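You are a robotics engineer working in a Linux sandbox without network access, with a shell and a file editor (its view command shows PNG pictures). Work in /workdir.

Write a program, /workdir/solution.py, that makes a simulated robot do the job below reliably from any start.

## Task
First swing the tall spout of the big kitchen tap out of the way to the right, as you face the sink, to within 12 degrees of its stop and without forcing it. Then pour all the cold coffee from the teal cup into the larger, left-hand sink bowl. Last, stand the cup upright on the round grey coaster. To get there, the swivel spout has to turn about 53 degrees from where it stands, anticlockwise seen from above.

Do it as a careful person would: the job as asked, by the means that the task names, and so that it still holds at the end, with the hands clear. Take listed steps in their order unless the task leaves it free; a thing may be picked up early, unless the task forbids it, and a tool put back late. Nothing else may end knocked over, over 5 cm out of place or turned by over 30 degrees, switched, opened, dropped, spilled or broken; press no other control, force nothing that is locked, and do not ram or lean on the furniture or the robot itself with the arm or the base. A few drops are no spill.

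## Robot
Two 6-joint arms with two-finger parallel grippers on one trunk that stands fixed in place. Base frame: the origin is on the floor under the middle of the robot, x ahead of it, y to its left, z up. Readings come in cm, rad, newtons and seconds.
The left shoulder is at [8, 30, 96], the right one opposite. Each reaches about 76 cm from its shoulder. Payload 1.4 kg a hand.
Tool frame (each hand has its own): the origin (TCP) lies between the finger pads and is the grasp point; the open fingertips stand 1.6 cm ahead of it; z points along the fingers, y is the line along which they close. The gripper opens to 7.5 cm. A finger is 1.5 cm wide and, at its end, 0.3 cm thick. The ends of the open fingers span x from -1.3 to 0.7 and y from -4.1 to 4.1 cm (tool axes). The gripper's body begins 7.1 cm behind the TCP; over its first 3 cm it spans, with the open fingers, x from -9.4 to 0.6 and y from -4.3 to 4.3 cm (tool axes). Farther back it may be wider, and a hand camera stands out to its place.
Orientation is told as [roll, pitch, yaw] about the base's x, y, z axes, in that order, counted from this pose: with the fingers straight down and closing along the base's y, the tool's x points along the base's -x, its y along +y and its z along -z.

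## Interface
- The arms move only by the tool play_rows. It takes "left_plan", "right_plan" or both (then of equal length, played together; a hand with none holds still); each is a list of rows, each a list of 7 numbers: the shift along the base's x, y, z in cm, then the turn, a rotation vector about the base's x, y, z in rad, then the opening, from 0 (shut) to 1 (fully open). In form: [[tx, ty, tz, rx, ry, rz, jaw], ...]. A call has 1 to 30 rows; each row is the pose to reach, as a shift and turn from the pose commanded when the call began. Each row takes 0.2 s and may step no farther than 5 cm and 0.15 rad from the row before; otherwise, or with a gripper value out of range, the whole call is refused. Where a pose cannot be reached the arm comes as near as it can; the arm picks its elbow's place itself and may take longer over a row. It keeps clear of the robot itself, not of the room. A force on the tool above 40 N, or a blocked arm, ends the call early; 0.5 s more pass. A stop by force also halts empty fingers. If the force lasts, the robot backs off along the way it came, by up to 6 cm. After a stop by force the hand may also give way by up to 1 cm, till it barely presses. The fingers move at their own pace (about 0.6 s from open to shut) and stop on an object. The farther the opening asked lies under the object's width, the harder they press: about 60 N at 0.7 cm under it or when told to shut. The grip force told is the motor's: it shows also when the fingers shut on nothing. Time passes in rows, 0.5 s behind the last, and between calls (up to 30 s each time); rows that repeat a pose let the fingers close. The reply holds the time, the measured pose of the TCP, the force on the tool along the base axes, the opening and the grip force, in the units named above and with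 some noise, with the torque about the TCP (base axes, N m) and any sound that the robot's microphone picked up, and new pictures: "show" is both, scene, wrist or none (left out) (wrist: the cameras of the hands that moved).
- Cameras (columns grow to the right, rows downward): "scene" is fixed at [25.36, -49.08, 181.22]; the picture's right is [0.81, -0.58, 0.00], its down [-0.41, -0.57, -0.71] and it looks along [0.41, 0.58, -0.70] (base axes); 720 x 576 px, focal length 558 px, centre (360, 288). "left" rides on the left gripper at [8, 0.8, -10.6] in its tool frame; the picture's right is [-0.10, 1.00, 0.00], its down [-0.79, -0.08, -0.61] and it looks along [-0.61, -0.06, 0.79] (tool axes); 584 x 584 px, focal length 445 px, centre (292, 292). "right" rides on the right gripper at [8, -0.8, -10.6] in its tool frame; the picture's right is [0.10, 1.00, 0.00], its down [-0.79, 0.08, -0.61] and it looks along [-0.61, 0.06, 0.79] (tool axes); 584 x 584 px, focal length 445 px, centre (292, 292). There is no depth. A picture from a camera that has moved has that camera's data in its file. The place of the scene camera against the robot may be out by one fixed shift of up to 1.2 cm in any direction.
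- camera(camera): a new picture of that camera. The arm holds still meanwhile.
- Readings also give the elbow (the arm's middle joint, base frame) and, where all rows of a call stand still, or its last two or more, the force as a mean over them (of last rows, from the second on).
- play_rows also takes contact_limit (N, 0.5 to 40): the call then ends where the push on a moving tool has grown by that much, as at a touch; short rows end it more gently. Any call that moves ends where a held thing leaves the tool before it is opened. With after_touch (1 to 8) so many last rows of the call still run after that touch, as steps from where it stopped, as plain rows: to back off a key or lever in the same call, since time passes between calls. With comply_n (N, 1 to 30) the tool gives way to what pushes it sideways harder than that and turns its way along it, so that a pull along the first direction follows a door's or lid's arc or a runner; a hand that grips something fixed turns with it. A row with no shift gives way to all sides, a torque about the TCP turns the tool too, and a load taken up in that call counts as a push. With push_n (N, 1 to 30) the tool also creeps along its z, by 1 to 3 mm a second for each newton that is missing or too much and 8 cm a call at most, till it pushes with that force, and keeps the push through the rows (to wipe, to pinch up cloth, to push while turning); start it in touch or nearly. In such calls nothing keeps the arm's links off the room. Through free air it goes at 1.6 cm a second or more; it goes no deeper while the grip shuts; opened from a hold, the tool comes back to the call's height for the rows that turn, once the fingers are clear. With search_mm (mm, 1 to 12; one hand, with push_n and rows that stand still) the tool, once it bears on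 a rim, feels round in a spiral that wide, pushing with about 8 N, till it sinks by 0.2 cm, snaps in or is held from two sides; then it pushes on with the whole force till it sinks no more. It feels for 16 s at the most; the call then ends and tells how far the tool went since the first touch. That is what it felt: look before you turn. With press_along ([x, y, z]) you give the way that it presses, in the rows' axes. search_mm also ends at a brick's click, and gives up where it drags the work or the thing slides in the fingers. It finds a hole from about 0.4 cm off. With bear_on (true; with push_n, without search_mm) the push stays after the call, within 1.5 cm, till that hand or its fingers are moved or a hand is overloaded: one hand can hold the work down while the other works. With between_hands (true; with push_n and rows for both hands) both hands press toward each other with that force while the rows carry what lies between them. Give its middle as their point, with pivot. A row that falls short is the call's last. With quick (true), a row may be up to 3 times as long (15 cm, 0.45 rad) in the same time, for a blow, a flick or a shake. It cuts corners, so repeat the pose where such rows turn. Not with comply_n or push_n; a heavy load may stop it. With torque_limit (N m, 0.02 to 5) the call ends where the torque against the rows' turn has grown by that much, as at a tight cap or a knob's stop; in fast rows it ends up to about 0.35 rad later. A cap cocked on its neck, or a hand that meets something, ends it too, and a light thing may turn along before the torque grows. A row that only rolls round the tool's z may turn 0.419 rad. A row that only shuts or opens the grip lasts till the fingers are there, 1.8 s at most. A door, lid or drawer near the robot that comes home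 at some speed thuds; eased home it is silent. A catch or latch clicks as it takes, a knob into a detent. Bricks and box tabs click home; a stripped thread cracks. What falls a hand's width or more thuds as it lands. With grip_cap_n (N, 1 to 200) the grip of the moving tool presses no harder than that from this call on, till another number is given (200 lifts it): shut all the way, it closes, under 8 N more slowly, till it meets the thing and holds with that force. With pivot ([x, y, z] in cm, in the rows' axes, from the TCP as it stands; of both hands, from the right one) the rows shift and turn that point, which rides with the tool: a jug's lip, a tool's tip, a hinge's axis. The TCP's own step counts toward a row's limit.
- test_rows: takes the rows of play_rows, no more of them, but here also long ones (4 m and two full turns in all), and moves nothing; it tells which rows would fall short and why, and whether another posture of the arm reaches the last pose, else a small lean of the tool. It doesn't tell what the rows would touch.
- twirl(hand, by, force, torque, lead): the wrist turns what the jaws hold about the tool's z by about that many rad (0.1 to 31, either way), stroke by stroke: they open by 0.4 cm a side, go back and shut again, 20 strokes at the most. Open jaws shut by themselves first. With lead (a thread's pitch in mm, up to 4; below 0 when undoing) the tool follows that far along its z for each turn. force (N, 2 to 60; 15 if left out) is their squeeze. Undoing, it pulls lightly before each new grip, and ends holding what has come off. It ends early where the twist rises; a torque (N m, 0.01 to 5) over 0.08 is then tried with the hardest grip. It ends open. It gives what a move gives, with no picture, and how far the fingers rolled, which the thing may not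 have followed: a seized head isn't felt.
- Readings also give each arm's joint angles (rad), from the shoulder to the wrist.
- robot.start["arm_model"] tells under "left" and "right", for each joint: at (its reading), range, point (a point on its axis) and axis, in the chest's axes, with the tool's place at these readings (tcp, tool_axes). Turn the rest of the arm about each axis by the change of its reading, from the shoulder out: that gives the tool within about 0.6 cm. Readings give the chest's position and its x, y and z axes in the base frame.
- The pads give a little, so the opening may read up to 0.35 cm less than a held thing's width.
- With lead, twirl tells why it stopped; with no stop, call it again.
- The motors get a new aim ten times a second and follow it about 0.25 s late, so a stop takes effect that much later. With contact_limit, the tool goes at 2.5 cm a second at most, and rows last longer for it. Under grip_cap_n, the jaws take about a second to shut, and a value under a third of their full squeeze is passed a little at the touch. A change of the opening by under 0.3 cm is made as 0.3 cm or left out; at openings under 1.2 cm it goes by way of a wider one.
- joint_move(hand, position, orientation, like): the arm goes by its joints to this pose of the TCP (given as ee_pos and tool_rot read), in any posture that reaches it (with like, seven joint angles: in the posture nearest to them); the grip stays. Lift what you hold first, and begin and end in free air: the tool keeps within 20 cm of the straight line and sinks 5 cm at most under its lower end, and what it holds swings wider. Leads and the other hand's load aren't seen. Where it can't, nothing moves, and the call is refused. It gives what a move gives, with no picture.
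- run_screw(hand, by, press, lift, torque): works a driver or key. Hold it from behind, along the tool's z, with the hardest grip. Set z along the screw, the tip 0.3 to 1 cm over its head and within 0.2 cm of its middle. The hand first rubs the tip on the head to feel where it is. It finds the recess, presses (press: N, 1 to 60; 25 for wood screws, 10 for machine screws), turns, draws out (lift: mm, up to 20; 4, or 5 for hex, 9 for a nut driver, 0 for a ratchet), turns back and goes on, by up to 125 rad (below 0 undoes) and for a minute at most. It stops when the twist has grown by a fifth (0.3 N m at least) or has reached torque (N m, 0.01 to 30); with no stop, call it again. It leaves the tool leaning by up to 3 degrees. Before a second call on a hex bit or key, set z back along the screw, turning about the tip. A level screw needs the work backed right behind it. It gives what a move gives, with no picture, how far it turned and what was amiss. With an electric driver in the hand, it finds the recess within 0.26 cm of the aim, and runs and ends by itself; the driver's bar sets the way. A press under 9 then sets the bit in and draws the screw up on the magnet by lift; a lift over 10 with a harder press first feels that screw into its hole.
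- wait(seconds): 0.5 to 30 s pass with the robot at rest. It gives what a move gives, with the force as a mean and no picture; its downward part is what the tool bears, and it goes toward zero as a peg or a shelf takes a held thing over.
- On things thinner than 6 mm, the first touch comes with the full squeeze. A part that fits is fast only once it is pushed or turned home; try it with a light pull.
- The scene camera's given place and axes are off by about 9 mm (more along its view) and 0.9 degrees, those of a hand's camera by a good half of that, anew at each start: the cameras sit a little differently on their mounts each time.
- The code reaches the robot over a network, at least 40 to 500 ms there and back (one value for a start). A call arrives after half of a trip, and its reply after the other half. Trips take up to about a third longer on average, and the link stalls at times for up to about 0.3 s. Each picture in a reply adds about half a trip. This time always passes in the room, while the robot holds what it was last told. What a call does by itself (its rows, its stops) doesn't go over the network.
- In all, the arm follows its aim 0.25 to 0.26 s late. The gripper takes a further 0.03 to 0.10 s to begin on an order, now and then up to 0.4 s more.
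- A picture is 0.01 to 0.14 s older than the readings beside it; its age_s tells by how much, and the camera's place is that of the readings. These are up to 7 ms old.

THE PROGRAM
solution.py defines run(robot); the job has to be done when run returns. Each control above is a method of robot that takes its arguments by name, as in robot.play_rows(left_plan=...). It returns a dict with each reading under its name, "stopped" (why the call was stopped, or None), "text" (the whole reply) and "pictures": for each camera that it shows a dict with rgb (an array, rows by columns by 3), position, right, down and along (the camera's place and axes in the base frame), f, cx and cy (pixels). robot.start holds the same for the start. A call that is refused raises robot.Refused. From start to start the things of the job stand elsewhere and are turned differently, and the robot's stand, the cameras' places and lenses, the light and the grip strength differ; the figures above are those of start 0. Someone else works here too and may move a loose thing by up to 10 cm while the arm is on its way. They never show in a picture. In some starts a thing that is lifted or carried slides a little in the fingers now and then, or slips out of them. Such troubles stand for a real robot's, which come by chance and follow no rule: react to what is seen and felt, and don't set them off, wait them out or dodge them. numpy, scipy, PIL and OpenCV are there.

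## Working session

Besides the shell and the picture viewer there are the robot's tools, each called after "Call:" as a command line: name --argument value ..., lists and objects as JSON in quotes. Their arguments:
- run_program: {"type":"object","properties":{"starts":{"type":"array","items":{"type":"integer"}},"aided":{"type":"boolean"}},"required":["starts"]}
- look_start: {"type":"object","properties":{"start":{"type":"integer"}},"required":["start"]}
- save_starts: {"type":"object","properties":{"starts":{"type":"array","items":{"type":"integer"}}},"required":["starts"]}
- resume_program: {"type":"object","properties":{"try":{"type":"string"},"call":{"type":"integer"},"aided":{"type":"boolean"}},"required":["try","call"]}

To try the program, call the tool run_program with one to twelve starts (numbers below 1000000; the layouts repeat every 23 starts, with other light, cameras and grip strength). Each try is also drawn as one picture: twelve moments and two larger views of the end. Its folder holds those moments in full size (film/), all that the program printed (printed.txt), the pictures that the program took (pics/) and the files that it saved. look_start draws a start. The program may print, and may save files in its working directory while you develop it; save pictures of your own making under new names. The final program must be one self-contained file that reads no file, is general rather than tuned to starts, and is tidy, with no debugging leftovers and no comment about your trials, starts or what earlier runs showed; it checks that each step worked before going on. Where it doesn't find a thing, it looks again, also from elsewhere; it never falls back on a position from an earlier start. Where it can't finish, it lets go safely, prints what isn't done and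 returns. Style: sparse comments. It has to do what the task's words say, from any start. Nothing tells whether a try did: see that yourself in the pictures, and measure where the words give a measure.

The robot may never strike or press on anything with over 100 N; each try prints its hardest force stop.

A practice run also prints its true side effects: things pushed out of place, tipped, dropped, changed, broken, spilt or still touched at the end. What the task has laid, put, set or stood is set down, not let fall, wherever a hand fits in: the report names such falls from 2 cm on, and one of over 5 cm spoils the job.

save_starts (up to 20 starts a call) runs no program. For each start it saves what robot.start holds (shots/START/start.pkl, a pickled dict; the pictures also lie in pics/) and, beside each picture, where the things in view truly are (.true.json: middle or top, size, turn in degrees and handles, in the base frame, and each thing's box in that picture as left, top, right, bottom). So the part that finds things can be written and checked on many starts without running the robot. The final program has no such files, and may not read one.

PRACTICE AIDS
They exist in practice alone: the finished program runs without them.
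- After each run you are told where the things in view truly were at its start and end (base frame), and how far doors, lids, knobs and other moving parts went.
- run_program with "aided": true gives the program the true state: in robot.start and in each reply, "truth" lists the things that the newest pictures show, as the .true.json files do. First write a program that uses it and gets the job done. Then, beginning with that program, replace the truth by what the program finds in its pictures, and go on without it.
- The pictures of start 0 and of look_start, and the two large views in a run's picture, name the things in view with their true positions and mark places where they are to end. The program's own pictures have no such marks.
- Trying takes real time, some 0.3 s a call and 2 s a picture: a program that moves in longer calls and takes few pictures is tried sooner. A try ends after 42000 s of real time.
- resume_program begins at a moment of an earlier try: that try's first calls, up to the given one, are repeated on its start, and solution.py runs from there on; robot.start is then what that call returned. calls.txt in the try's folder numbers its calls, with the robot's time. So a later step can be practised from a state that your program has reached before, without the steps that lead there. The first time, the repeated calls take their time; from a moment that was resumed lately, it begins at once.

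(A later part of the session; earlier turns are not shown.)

View /workdir/v/a.png

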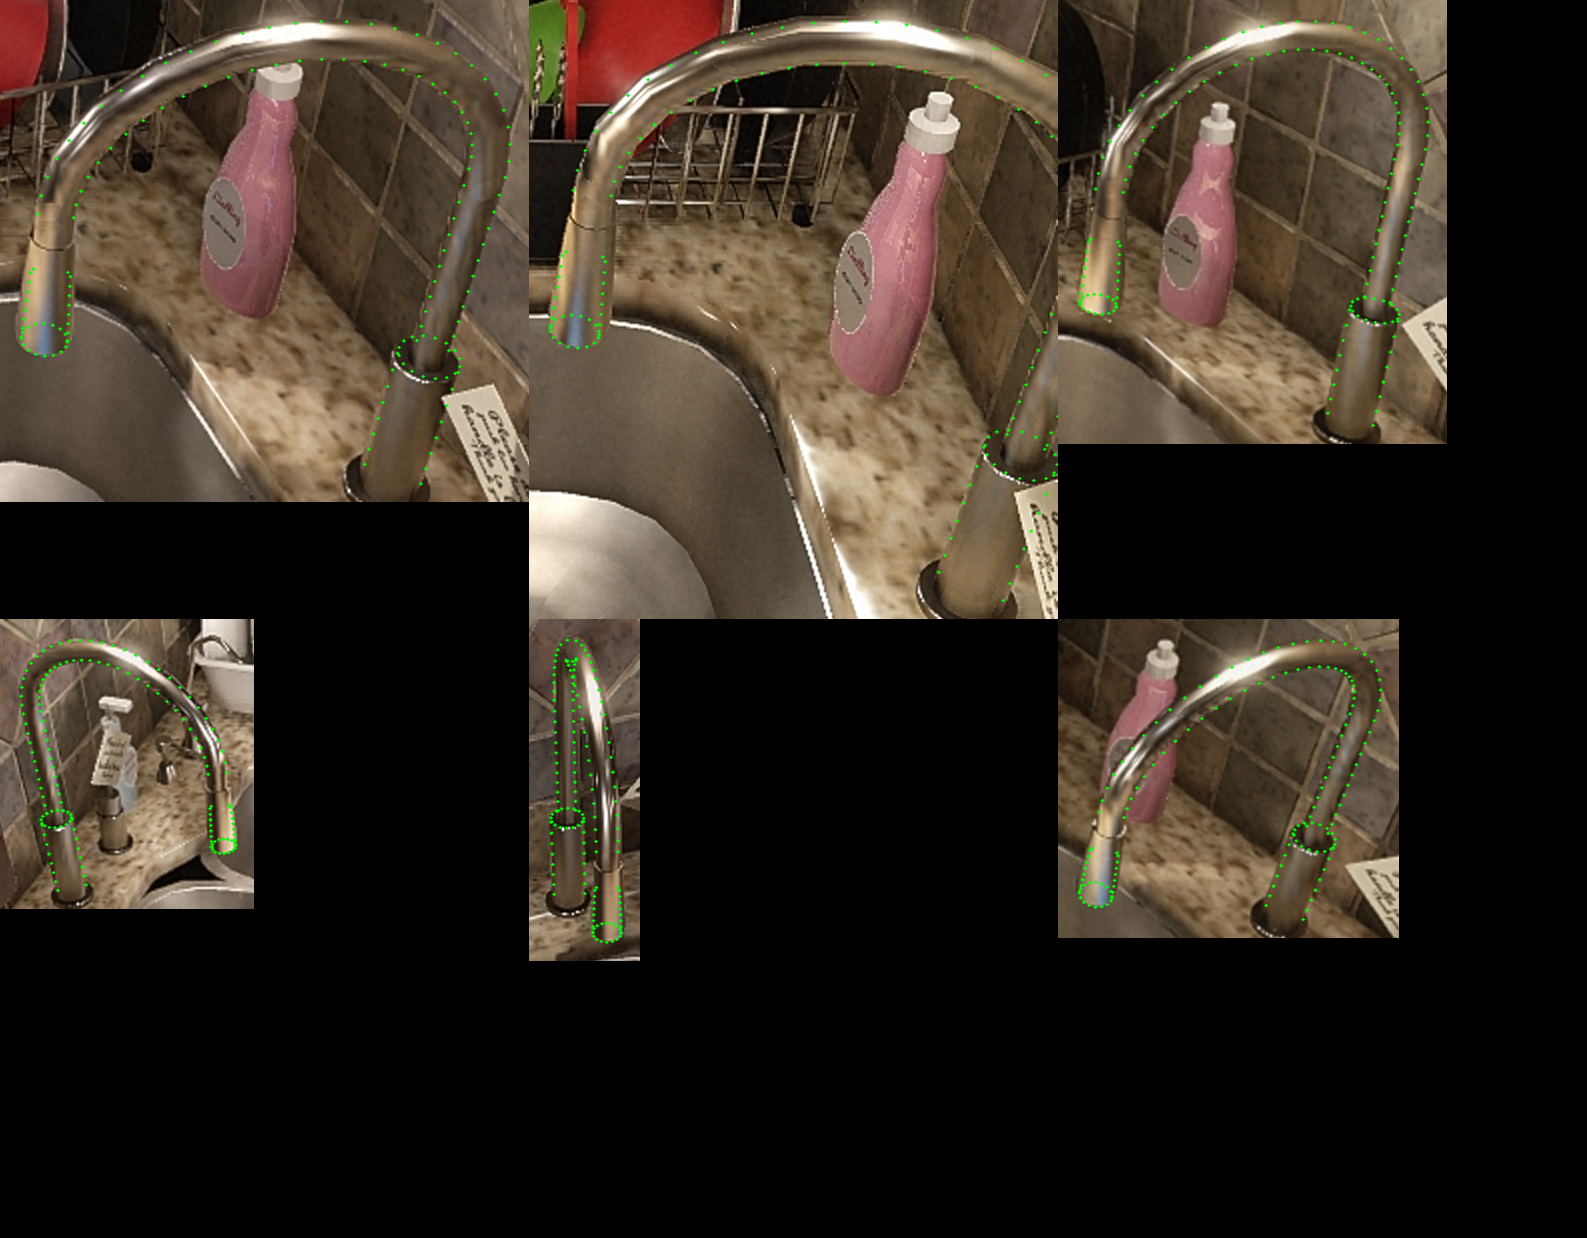

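View /workdir/v/b.png

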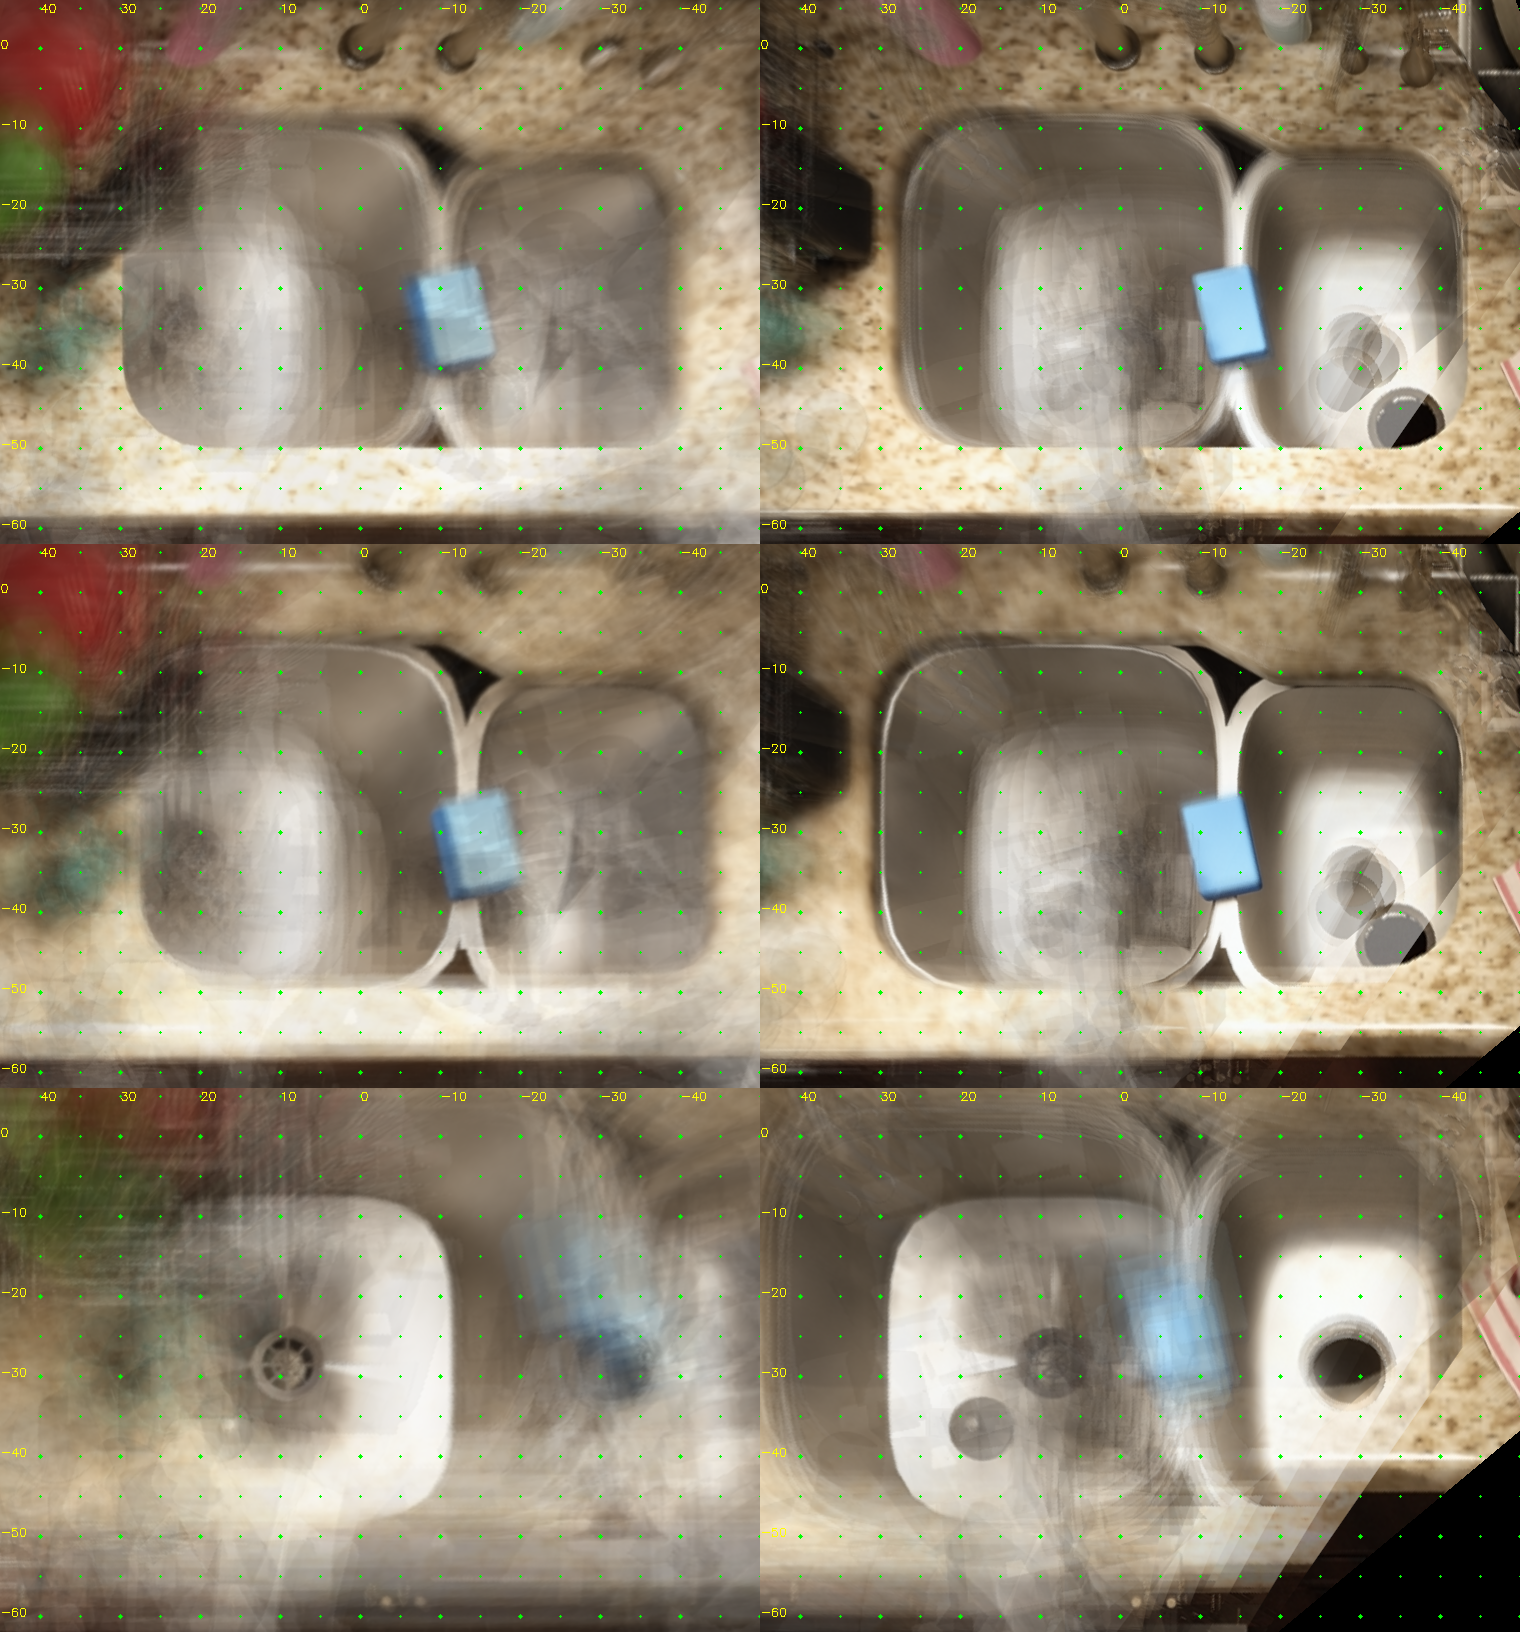

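```bash
cd /workdir && ls && ls src runs v | head -80 && cat src/kin.py && cat src/edges.py
```

```text
cal.py
cal2.py
camfix.pkl
dev.py
mont.py
pics
runs
sheet.py
shots
solution.py
src
start0
t1.py
t2.py
t3.py
t4.py
t5.py
t6.py
t7.py
tab.py
v
runs:
003_start0
004_start0

src:
e1.py
e2.py
edges.py
exp_motion.py
kin.py

v:
a.png
b.png
m1.png
m2.png
m3.png
m4.png
import numpy as np
from scipy.spatial.transform import Rotation

UP = np.array([0.0, 0.0, 1.0])
TOOL_DOWN = np.diag([-1.0, 1.0, -1.0])
SIDE = {"left": 1.0, "right": -1.0}
UPPER_ARM, FOREARM, FOREARM_BEND, WRIST_LINK = 26.4, 25.22, 0.2403, 7.38
WRIST_IN_TOOL = np.array([-4.35, 0.0, -16.66])
LOW = np.array([-2.583, -1.536, 0.035, -1.536, -1.536, -2.059])
HIGH = np.array([2.583, 2.059, 3.054, 1.536, 1.536, 2.059])


def turn(vector):
    return Rotation.from_rotvec(np.asarray(vector, float)).as_matrix()


def rotvec(matrix):
    return Rotation.from_matrix(matrix).as_rotvec()


def about(axis, angle):
    i, j = {"x": (1, 2), "y": (2, 0), "z": (0, 1)}[axis]
    m = np.eye(3)
    m[i, i] = m[j, j] = np.cos(angle)
    m[j, i] = np.sin(angle)
    m[i, j] = -m[j, i]
    return m


def heading(angle):
    return np.array([np.cos(angle), np.sin(angle), 0.0])


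def wrap(angle):
    return (angle + np.pi) % (2 * np.pi) - np.pi


def tool(yaw, lean, roll=0.0):
    """Tool axes: leaning forward from straight down, facing yaw, rolled about its z."""
    return about("z", yaw) @ about("y", -lean) @ TOOL_DOWN @ about("z", roll)


def arm_root(hand):
    return np.array([6.0, 30.0 * SIDE[hand], 96.0])


def forward(hand, q):
    """Joints: azimuth, shoulder, elbow, wrist pitch, wrist yaw, roll."""
    fore, pitch = q[1] + q[2] - FOREARM_BEND, q[1] + q[2] + q[3]
    swing = about("z", q[0])
    wrist = np.array([2.0, 0.0, 0.0])
    for length, a in ((UPPER_ARM, q[1]), (FOREARM, fore), (WRIST_LINK, pitch)):
        wrist = wrist + length * np.array([np.sin(a), 0.0, np.cos(a)])
    axes = swing @ about("y", pitch - np.pi) @ about("x", q[4]) @ TOOL_DOWN @ about("z", q[5])
    return arm_root(hand) + swing @ wrist - axes @ WRIST_IN_TOOL, axes


def inverse(hand, pos, axes):
    """Elbow-up joints for a pose, and the room left to the nearest limit (negative: out of reach)."""
    wrist = pos + axes @ WRIST_IN_TOOL - arm_root(hand)
    azimuth = np.arctan2(wrist[1], wrist[0])
    local = about("z", -azimuth) @ axes
    yaw = np.arcsin(np.clip(local[1, 2], -1, 1))
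    pitch = np.pi + wrap(np.arctan2(local[0, 2], local[2, 2]) - np.pi)
    rest = (about("y", pitch - np.pi) @ about("x", yaw) @ TOOL_DOWN).T @ local
    roll = np.arctan2(rest[1, 0], rest[0, 0])
    out = np.hypot(wrist[0], wrist[1]) - 2.0 - WRIST_LINK * np.sin(pitch)
    rise = wrist[2] - WRIST_LINK * np.cos(pitch)
    span = np.hypot(out, rise)
    bend = np.arccos(np.clip((span ** 2 - UPPER_ARM ** 2 - FOREARM ** 2) / (2 * UPPER_ARM * FOREARM), -1, 1))
    shoulder = np.arctan2(out, rise) - np.arctan2(FOREARM * np.sin(bend), UPPER_ARM + FOREARM * np.cos(bend))
    elbow = bend + FOREARM_BEND
    q = np.array([azimuth, shoulder, elbow, pitch - shoulder - elbow, yaw, roll])
    room = min((q - LOW).min(), (HIGH - q).min(), (UPPER_ARM + FOREARM - span) / 5.0)
    return q, room
import cv2
from scipy.ndimage import map_coordinates


def unit(v):
    return v / (np.linalg.norm(v, axis=-1, keepdims=True) + 1e-9)


def outline(points, radius=0.0, weight=1.0):
    """Edge model rows: point, tangent, signed tube radius, weight."""
    points = np.asarray(points, float)
    rows = np.zeros((len(points), 8))
    rows[:, :3], rows[:, 3:6] = points, unit(np.gradient(points, axis=0))
    rows[:, 6], rows[:, 7] = radius, weight
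    return rows


def tube(points, radius, weight=1.0):
    return np.vstack([outline(points, radius, weight), outline(points, -np.asarray(radius), weight)])


def circle(radius, z, n=48):
    a = (np.arange(n) + 0.5) * 2 * np.pi / n
    return np.stack([radius * np.cos(a), radius * np.sin(a), np.full(n, z)], 1)


def placed(model, pos, axes):
    out = model.copy()
    out[:, :3], out[:, 3:6] = model[:, :3] @ axes.T + pos, model[:, 3:6] @ axes.T
    return out


class View:
    def __init__(self, picture):
        self.pos = np.array(picture["position"], float)
        self.axes = np.array([picture["right"], picture["down"], picture["along"]], float)
        self.f, self.centre = picture["f"], np.array([picture["cx"], picture["cy"]]) - 0.5
        self.rgb = np.asarray(picture["rgb"], np.float32)
        self.free = np.ones(self.rgb.shape[:2], np.float32)
        r, g, b = cv2.split(np.log(cv2.GaussianBlur(self.rgb, (0, 0), 0.9) + 25.0))
        channels = np.dstack([(r + g + b) / 3, 1.5 * (r - g), 0.75 * (r + g) - 1.5 * b])
        gx, gy = (cv2.Sobel(channels, cv2.CV_32F, *d, scale=0.125) for d in ((1, 0), (0, 1)))
        self.tensor = np.dstack([(gx * gx - gy * gy).sum(2), 2 * (gx * gy).sum(2), (gx * gx + gy * gy).sum(2)])

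    def project(self, points):
        local = (points - self.pos) @ self.axes.T
        return self.centre + self.f * local[..., :2] / np.maximum(local[..., 2:], 1.0)

    def sample(self, image, uv):
        flat = uv.reshape(-1, 2).astype(np.float32)
        flat = np.pad(flat, ((0, -len(flat) % 1024), (0, 0))).reshape(-1, 1024, 2)
        out = cv2.remap(image, flat, None, cv2.INTER_LINEAR).reshape(-1, *image.shape[2:])
        return out[:uv[..., 0].size].reshape(uv.shape[:-1] + image.shape[2:])

    def contour(self, model, shift=0.0):
        """Pixels and pixel normals of a model's edges."""
        points, along = model[:, :3] + shift, model[:, 3:6]
        points = points + model[:, 6:7] * unit(np.cross(along, points - self.pos))
        uv = self.project(points)
        step = unit(self.project(points + 0.05 * along) - uv)
        return uv, np.stack([-step[..., 1], step[..., 0]], -1)

    def agreement(self, blur=0.0):
        field = self.tensor[..., :2] / (self.tensor[..., 2:] + 0.025 ** 2) * self.free[..., None]
        return cv2.GaussianBlur(field, (0, 0), blur) if blur else field

    def support(self, field, model, shift=0.0):
        """How well picture edges run along the model's edges, -1 to 1."""
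        uv, n = self.contour(model, shift)
        seen = self.sample(field, uv)
        fit = seen[..., 0] * (n[..., 0] ** 2 - n[..., 1] ** 2) + seen[..., 1] * 2 * n[..., 0] * n[..., 1]
        return fit @ model[:, 7] / model[:, 7].sum()

    def nearest_edges(self, model, span):
        uv, n = self.contour(model)
        steps = np.linspace(-span, span, 25)
        probes = uv[:, None] + steps[:, None] * n[:, None]
        t = self.sample(self.tensor, probes)
        across = t[..., 0] * (n[:, :1] ** 2 - n[:, 1:] ** 2) + t[..., 1] * 2 * n[:, :1] * n[:, 1:]
        strength = np.sqrt(np.maximum(across, 0)) * self.sample(self.free, probes)
        peak = np.zeros_like(strength)
        inner = strength[:, 1:-1]
        peak[:, 1:-1] = inner * (inner >= strength[:, :-2]) * (inner >= strength[:, 2:])
        merit = peak / (peak + 0.04) * np.exp(-(steps / span) ** 2)
        best = merit.argmax(1)
        rows = np.arange(len(model))
        return probes[rows, best], n, merit[rows, best] * model[:, 7]

    def refine(self, build, sigma, spans=(6, 4, 3, 2, 2), start=None):
        """Parameters of build() that lay its edges on the picture's; sigma is their prior spread."""
        sigma = np.asarray(sigma, float)
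        x = np.zeros(len(sigma)) if start is None else np.array(start, float)
        for span in spans:
            target, n, weight = self.nearest_edges(build(x), span)

            def misfit(p):
                return ((self.contour(build(p))[0] - target) * n).sum(1)

            r0 = misfit(x)
            jac = np.stack([(misfit(x + 0.01 * s * e) - r0) / 0.01 for s, e in zip(sigma, np.eye(len(x)))], 1)
            step = np.zeros(len(x))
            for scale in (span, span / 2, span / 3, span / 3):
                w = weight / (1 + ((r0 + jac @ step) / scale) ** 2) ** 2 / 2.0
                step = -np.linalg.solve(jac.T @ (jac * w[:, None]) + np.eye(len(x)), jac.T @ (w * r0) + x / sigma)
            x = x + step * sigma
        return x
```

```bash
cd /workdir && cat src/exp_motion.py src/e2.py && cat dev.py sheet.py cal.py cal2.py
```

```text
import pickle
D = np.radians
LOG = []


class Rig:
    def __init__(self, robot):
        self.robot = robot
        self.last = robot.start
        self.cmd = {h: self.pose(h) for h in SIDE}
        self.jaw = {h: min(1.0, robot.start[h + "_gripper_width"] / 7.5) for h in SIDE}

    def pose(self, hand):
        r = self.last
        return np.array(r[hand + "_ee_pos"], float), Rotation.from_euler("xyz", r[hand + "_tool_rot"]).as_matrix() @ TOOL_DOWN

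    def note(self, tag, r):
        self.last = r if "left_ee_pos" in r else self.last
        LOG.append((tag, r, dict(self.cmd)))

    def play(self, paths, tag="", **kw):
        n = max(len(p) for p in paths.values())
        for k in range(0, n, 30):
            plans = {}
            for h, p in paths.items():
                p = (p + [p[-1]] * n)[:n][k:k + 30]
                p0, R0 = self.cmd[h]
                plans[h + "_plan"] = [[*map(float, a - p0), *map(float, rotvec(b @ R0.T)), float(self.jaw[h])] for a, b in p]
                self.cmd[h] = p[-1]
            r = self.robot.play_rows(**plans, **kw)
            self.note(tag, r)
            for h in paths:
                p, R = self.pose(h)
                print(tag, h, "t", r["time"], "pos", p.round(1), "err", (p - self.cmd[h][0]).round(2), np.degrees(rotvec(R @ self.cmd[h][1].T)).round(1),
                      "F", r[h + "_contact_force"], "w", r[h + "_gripper_width"], r[h + "_grip_force"], r["stopped"])
        return r

    def line(self, hand, way, step=3.0, swing=0.1):
        p0, R0 = self.cmd[hand]
        out = []
        for p, R in way:
            p = np.array(p, float)
            rv = rotvec(R @ R0.T)
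            n = max(1, int(np.ceil(max(np.linalg.norm(p - p0) / step, np.linalg.norm(rv) / swing))))
            out += [(p0 + (p - p0) * i / n, turn(rv * i / n) @ R0) for i in range(1, n + 1)]
            p0, R0 = p, R
        bad = min(inverse(hand, *x)[1] for x in out)
        if bad < 0:
            print("unreachable", hand, bad)
        return out

    def go(self, hand, way, tag="", step=3.0, swing=0.1, **kw):
        path = self.line(hand, way, step, swing)
        return self.play({hand: path + [path[-1]] * 2}, tag, **kw)

    def look(self, cam, tag=""):
        r = self.robot.camera(camera=cam)
        self.note(tag, r)
        return r

    def save(self):
        pickle.dump(LOG, open("log.pkl", "wb"))
def truth(g, name):
    for tag, r, _ in LOG[::-1] + [("", g.robot.start, 0)]:
        for t in r.get("truth", []):
            if t["name"] == name:
                return t


def azimuth(hand, p):
    v = np.asarray(p) - arm_root(hand)
    return np.arctan2(v[1], v[0])


def run(robot):
    g = Rig(robot)
    try:
        paths = {}
        for h in SIDE:
            p, R = g.cmd[h]
            paths[h] = g.line(h, [([p[0], p[1], 102], tool(0, D(10))), ([28, 30 * SIDE[h], 106], tool(0, D(20)))])
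        g.play(paths, "park", show="both")
        sp = truth(g, "swivel spout")
        piv = np.array(sp["pivot"]); piv[2] = 110
        a0 = D(169)
        def at(a, back=0.0, lean=100):
            p = piv + 24.55 * heading(a)
            az = azimuth("right", p)
            return p - back * heading(az), tool(az, D(lean))
        g.go("right", [at(a0, 20, 65)], "sp", show="wrist")
        g.go("right", [at(a0, 8, 95), at(a0, 0)], "sp", show="both")
        g.jaw["right"] = 4.4 / 7.5
        g.go("right", [at(a0, 0)] * 3, "sp", show="wrist")
        for k in range(5):
            g.go("right", [at(a0 + D(10.4 * k + j * 2.6), 0) for j in range(1, 5)], "sp", show="wrist")
            print(truth(g, "swivel spout")["now"])
        g.jaw["right"] = 1.0
        g.go("right", [at(a0 + D(52), 0)] * 3 + [at(a0 + D(52), 8, 95), at(a0 + D(52), 22, 65)], "sp", show="both")
        g.go("right", [([28, -30, 106], tool(0, D(30)))], "park")
        c = truth(g, "teal coffee cup")
        yaw = D(c["yaw"])
        rim = np.array(c["centre"]) - 1.8 * heading(yaw); rim[2] = 100
        az = azimuth("left", rim)
        side = 1 if np.sin(yaw - az) < 0 else -1
        lean = D(50)
        off = np.array([0.5, side * 3.2, -1.6])
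        def hold(rim, up=0.0, back=0.0):
            az = azimuth("left", rim) + side * 3.2 / 50
            return rim + about("z", az) @ (off + [-back, 0, up]), tool(az, lean)
        g.jaw["left"] = 4.0 / 7.5
        g.go("left", [hold(rim, 7, 6)], "cup", show="wrist")
        g.go("left", [hold(rim, 4.5, 1)], "cup", show="wrist")
        g.go("left", [hold(rim)], "cup", step=1.5, show="both")
        g.jaw["left"] = 0.0
        g.go("left", [hold(rim)] * 4, "grip", show="wrist")
        print(truth(g, "teal coffee cup"))
        g.go("left", [hold(rim, 3)], "lift", step=1, show="both")
        print(truth(g, "teal coffee cup"))
        sink = np.array(truth(g, "sink")["centre"])
        az = azimuth("left", sink)
        r = np.clip(np.linalg.norm((sink - arm_root("left"))[:2]), 58, 65)
        def pour(t):
            R = about("y", -(lean + (D(100) - lean) * t)) @ TOOL_DOWN @ about("z", side * 1.95 * t)
            C = R @ tool(0, lean).T
            lip = arm_root("left") + min(r, 57 + 20 * t) * heading(az); lip[2] = 102 - 2 * t
            o = C @ (-off + [0, -side * 3.7, 0])
            a = az
            for _ in range(4):
                Z = about("z", a); a = azimuth("left", lip - Z @ o + Z @ R @ WRIST_IN_TOOL)
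            return lip - Z @ o, Z @ R
        mid = arm_root("left") + 48 * heading((az + azimuth("left", rim)) / 2); mid[2] = 103
        g.go("left", [hold(mid), pour(0)], "carry", step=1.5, swing=.05, show="both")
        for k in range(5):
            g.go("left", [pour(k / 5 + j / 40) for j in range(1, 9)], "pour", show="both")
            print(truth(g, "teal coffee cup"), g.last["text"].split("\n")[-3:])
        g.note("wait", robot.wait(seconds=2))
        g.go("left", [pour(1 - j / 20) for j in range(1, 21)], "back", show="both")
        print(truth(g, "teal coffee cup"))
        co = np.array(truth(g, "slate coaster")["centre"]); co[2] = 100.6
        g.go("left", [hold(mid), hold(co, 2.5)], "carry", step=2, show="both")
        print(truth(g, "teal coffee cup"))
        for u in (1, .5, 0, -.5):
            g.go("left", [hold(co, u)], "down", step=.3, show="wrist")
            print(truth(g, "teal coffee cup"))
        g.jaw["left"] = 3.5 / 7.5
        g.go("left", [hold(co, -.3)] * 4 + [hold(co, 5, 1)], "open", step=1, show="both")
        g.go("left", [hold(co, 9, 4)], "away", show="both")
    finally:
        g.save()
import sys;sys.path.insert(0,'/workdir/src')
from kin import *
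import pickle,json,cv2,glob
np.set_printoptions(precision=2,suppress=True,linewidth=170)
D=np.radians
def proj(p,P):
    d=np.asarray(P,float)-p['position'];z=d@p['along']
    return np.stack([p['cx']+p['f']*(d@p['right'])/z,p['cy']+p['f']*(d@p['down'])/z],-1)
def ring(c,r,n=60):
    a=np.linspace(0,2*np.pi,n);return np.array(c)+r*np.stack([np.cos(a),np.sin(a),0*a],1)
def draw(im,uv,col=(0,255,0),s=1):
    cv2.polylines(im,[np.round(((uv+.5)*s-.5)*16).astype(np.int32)],False,col,1,cv2.LINE_AA,4)
def dots(im,uv,col=(0,255,0),s=1,r=1):
    for p in np.atleast_2d(uv):
        if np.all(np.abs(p)<5000): cv2.circle(im,tuple(np.round(((p+.5)*s-.5)*16).astype(int)),int(r*16),col,-1,cv2.LINE_AA,4)
def bgr(p,s=1):
    im=p['rgb'][:,:,::-1].copy()
    return cv2.resize(im,None,fx=s,fy=s,interpolation=cv2.INTER_CUBIC) if s!=1 else im
def grid(ims,cols,out,sc=1):
    H=max(i.shape[0] for i in ims);W=max(i.shape[1] for i in ims)
    ims=[cv2.copyMakeBorder(np.ascontiguousarray(i),0,H-i.shape[0],0,W-i.shape[1],0) for i in ims]
    while len(ims)%cols: ims.append(ims[0]*0)
    m=np.vstack([np.hstack(ims[i:i+cols]) for i in range(0,len(ims),cols)])
    cv2.imwrite(out,cv2.resize(m,None,fx=sc,fy=sc,interpolation=cv2.INTER_AREA))
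def shot(s):
    d=pickle.load(open(f'/workdir/shots/{s}/start.pkl','rb'))
    return d,{x['name']:x for x in json.load(open(f'/workdir/shots/{s}/pics/000_scene.true.json'))['things']}
import sys,cv2,numpy as np
out=sys.argv[1];cols=int(sys.argv[2]);sc=float(sys.argv[3]);ims=[]
for f in sys.argv[4:]:
    im=cv2.imread(f)
    if 'left' in f.split('/')[-1] or 'right' in f.split('/')[-1]: im=im[::-1,::-1].copy()
    cv2.putText(im,'/'.join(f.split('/')[-3::2])[:-4],(5,20),0,0.6,(0,255,255),2)
    ims.append(im)
H=max(i.shape[0] for i in ims);W=max(i.shape[1] for i in ims)
ims=[cv2.copyMakeBorder(i,0,H-i.shape[0],0,W-i.shape[1],0) for i in ims]
while len(ims)%cols: ims.append(ims[0]*0)
m=np.vstack([np.hstack(ims[i:i+cols]) for i in range(0,len(ims),cols)])
cv2.imwrite(out,cv2.resize(m,None,fx=sc,fy=sc,interpolation=cv2.INTER_AREA))
from dev import *
exec(open('src/edges.py').read())
from scipy.interpolate import CubicSpline
def tap0():
    a=np.linspace(0,np.pi,30)[1:-1]
    path=np.vstack([[[0,0,z] for z in np.arange(11,25,1.2)],np.stack([12.1-12.1*np.cos(a),0*a,25+9.8*np.sin(a)],1),[[24.2,0,z] for z in (25,24,23)]])
    return np.vstack([tube(path,1.2),tube([[0,0,z] for z in np.arange(1.5,10,1.2)],2.2),tube([[24.2,0,z] for z in np.linspace(22,15.5,7)],np.linspace(1.35,1.6,7))])
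def known(T,cam,tap):
    piv=np.array(T['swivel spout']['pivot']);c=T['teal coffee cup'];ax=np.array(c['centre'])-1.8*heading(D(c['yaw']));ax[2]=91.5
    co=np.array(T['slate coaster']['centre']);co[2]=91.5
    sp=np.array(T['blue sponge']['corners']);sp[:,2]+=1.2
    I=np.eye(3)
    parts=[placed(tap,piv,about('z',D(169))),placed(np.vstack([outline(circle(3.7,8.4,24)),outline(circle(3.3,8.5,24)),tube([[0,0,z] for z in range(1,8)],3.7)]),ax,I),placed(outline(circle(4.5,.6,36)),co,I)]
    for i in range(4): parts.append(outline(np.linspace(sp[i],sp[(i+1)%4],9)[1:-1]))
    return np.vstack(parts)
def mover(model,cam):
    return lambda x: placed(model,cam-turn(x[:3])@cam+x[3:6],turn(x[:3]))
def corrected(v,x):
    R=turn(x[:3]);v.axes=v.axes@R;v.pos=v.pos-R.T@x[3:6]
if __name__=='__main__':
  import os
  out={};ims=[]
  for s in sorted(int(x) for x in os.listdir('shots')):
    d,T=shot(s);p=d['pictures']['scene'];v=View(p)
    m=known(T,v.pos,tap0());b=mover(m,v.pos);F=v.agreement(1.5)
    best=max((v.support(F,b(np.r_[v.axes.T@[a,c,r],0,0,0])),a,c,r) for a in np.arange(-.04,.041,.003) for c in np.arange(-.04,.041,.003) for r in (-.015,0,.015))
    x=v.refine(b,[.016]*3+[1.2]*3,spans=(5,4,3,2,2,2),start=np.r_[v.axes.T@best[1:],0,0,0])
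    print(s,round(best[0],2),round(v.support(v.agreement(),b(x)),2),np.degrees(x[:3]),x[3:])
    out[s]=x
    im=bgr(p);dots(im,v.contour(b(x))[0],r=.8);ims.append(im)
  pickle.dump(out,open('camfix.pkl','wb'))
  grid(ims[:6],3,'v/a.png')
from cal import *
import os
from scipy.optimize import minimize
def tap(p):
    z0,top,reach,z1,e,r,rs,hs,zh0,zh1,r0,r1,skew=p
    a=np.linspace(0,np.pi,30)[1:-1]
    u=reach/2*(1-np.sign(np.cos(a))*np.abs(np.cos(a))**e)+skew*np.sin(a)**2
    zb=z0+(z1-z0)*a/np.pi
    path=np.vstack([[[0,0,z] for z in np.linspace(hs+1,z0,12)],np.stack([u,0*a,zb+(top-zb)*np.sin(a)**e],1),[[reach,0,z] for z in np.linspace(z1,zh0+.3,2)]])
    ends=[outline(circle(rs,hs,16)),outline(circle(r1,zh1,16)+[reach,0,0])]
    return np.vstack([tube(path,r),tube([[0,0,z] for z in np.linspace(1.5,hs-.5,8)],rs),tube([[reach,0,z] for z in np.linspace(zh0,zh1,8)],np.linspace(r0,r1,8))]+ends)
p=np.array([27,36.5,24.4,27,1,1.2,2.2,11,24,17,1.35,1.6,0])
X=pickle.load(open('camfix.pkl','rb'))
S={s:shot(s) for s in X};V={s:View(S[s][0]['pictures']['scene']) for s in X}
F={s:V[s].agreement() for s in X}
for it in range(4):
    for s in X:
        v=V[s];b=mover(known(S[s][1],v.pos,tap(p)),v.pos)
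        X[s]=v.refine(b,[.016]*3+[1.2]*3,spans=(4,3,2,2),start=X[s])
    def cost(p):
        m=tap(p);t=0
        for s in X:
            piv=np.array(S[s][1]['swivel spout']['pivot'])
            t+=V[s].support(F[s],mover(placed(m,piv,about('z',D(169))),V[s].pos)(X[s]))
        return -t/len(X)
    sc=np.array([1,.3,.2,1,.05,.1,.1,.5,.5,.5,.1,.1,.3])
    r=minimize(lambda z:cost(p+z*sc),np.zeros(len(p)),method='Powell',options=dict(maxiter=2,xtol=.05),bounds=[(-2,2)]*len(p))
    p=p+r.x*sc;print(r.fun,p)
pickle.dump(X,open('camfix.pkl','wb'))
ims=[]
for s in [15,37,39,7,4,0]:
    v=V[s];im=bgr(S[s][0]['pictures']['scene'],2);uv=v.contour(mover(placed(tap(p),np.array(S[s][1]['swivel spout']['pivot']),about('z',D(169))),v.pos)(X[s]))[0]
    dots(im,uv,s=2,r=1);a=np.maximum(uv.min(0)*2-20,0).astype(int);b=(uv.max(0)*2+20).astype(int);ims.append(im[a[1]:b[1],a[0]:b[0]])
grid(ims,3,'v/a.png')
ims=[]
for s in X: corrected(V[s],X[s])
for z in (0,-4,-23):
  for sd in (1,-1):
    y,x=np.meshgrid(np.arange(45,-50,-1/8),np.arange(6,-62,-1/8));acc=0;cnt=0
    for s in X:
        v=V[s]
        if np.sign(v.pos[1])!=sd: continue
        uv=v.project(np.array(S[s][1]['swivel spout']['pivot'])+np.stack([x,y,0*x+z],-1))
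        acc=acc+v.sample(v.rgb,uv);cnt=cnt+v.sample(v.free,uv)
    im=(acc/np.maximum(cnt,1e-3)[...,None]).clip(0,255).astype(np.uint8)[:,:,::-1].copy()
    for a in range(-50,45,5):
      for b in range(-60,10,5): cv2.circle(im,((45-a)*8,(6-b)*8),1+(a%10==0 and b%10==0),(0,255,0),-1)
    for a in range(-50,45,10): cv2.putText(im,str(a),((45-a)*8,12),0,.4,(0,255,255))
    for a in range(-60,10,10): cv2.putText(im,str(a),(0,(6-a)*8),0,.4,(0,255,255))
    ims.append(im)
grid(ims,2,'v/b.png')
```

```bash
cd /workdir && ls runs/004_start0/pics/*.png | xargs -n1 basename | tr '\n' ' ' && python sheet.py v/a.png 3 0.9 shots/{0,1,2,3,4,5}/pics/000_scene.png; cat shots/0/pics/000_scene.true.json | head -c 3500
```

```text
000_left.png 000_right.png 000_scene.png 001_left.png 001_right.png 001_scene.png 002_right.png 003_right.png 003_scene.png 004_right.png 005_right.png 006_right.png 008_right.png 009_right.png 010_right.png 012_right.png 012_scene.png 014_left.png 016_left.png 017_left.png 017_scene.png 018_left.png 019_left.png 019_scene.png 020_left.png 020_scene.png 021_left.png 021_scene.png 022_left.png 022_scene.png 023_left.png 023_scene.png 024_left.png 024_scene.png 025_left.png 025_scene.png 027_left.png 027_scene.png 028_left.png 028_scene.png 029_left.png 029_scene.png 030_left.png 031_left.png 032_left.png 034_left.png 035_left.png 035_scene.png 036_left.png 036_scene.png {"time_s": 0.0, "things": [{"name": "swivel spout", "centre": [89.0, -13.7, 113.7], "handles": [[73.4, -10.6, 113.0]], "moves": "turns", "axis": [0.0, 0.0, 1.0], "pivot": [97.5, -15.3, 91.5], "now": -35.0, "shut_open": [-49.0, 21.0], "box": [462, 201, 615, 348]}, {"name": "teal coffee cup", "centre": [61.0, 25.9, 95.8], "size": [11.0, 7.4, 8.5], "yaw": -105.0, "tilt": 0, "foot_top_z": [91.5, 100.0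], "handles": [[59.8, 21.2, 96.0]], "box": [277, 257, 316, 311]}, {"name": "sink", "centre": [69.3, -6.6, 77.5], "size": [42.3, 43.8, 20.0], "yaw": -90.0, "tilt": 0, "foot_top_z": [67.5, 87.5], "box": [296, 300, 569, 554]}, {"name": "slate coaster", "centre": [47.3, 25.2, 91.8], "size": [9.0, 9.0, 0.6], "yaw": 102.0, "tilt": 0, "foot_top_z": [91.5, 92.1], "box": [224, 315, 269, 351]}, {"name": "blue sponge", "centre": [65.0, -28.7, 88.9], "corners": [[71.2, -31.0, 89.1], [69.7, -24.1, 89.0], [58.8, -26.4, 88.7], [60.3, -33.3, 88.8]], "top_z": 90.3, "box": [458, 456, 532, 536]}, {"name": "cutlery drawer", "centre": [64.6, 42.3, 77.7], "handles": [[39.1, 42.3, 79.8]], "moves": "slides", "axis": [-1.0, 0.0, 0.0], "now": 0.0, "shut_open": [0.0, 44.5], "box": [200, 354, 215, 375]}]}
```

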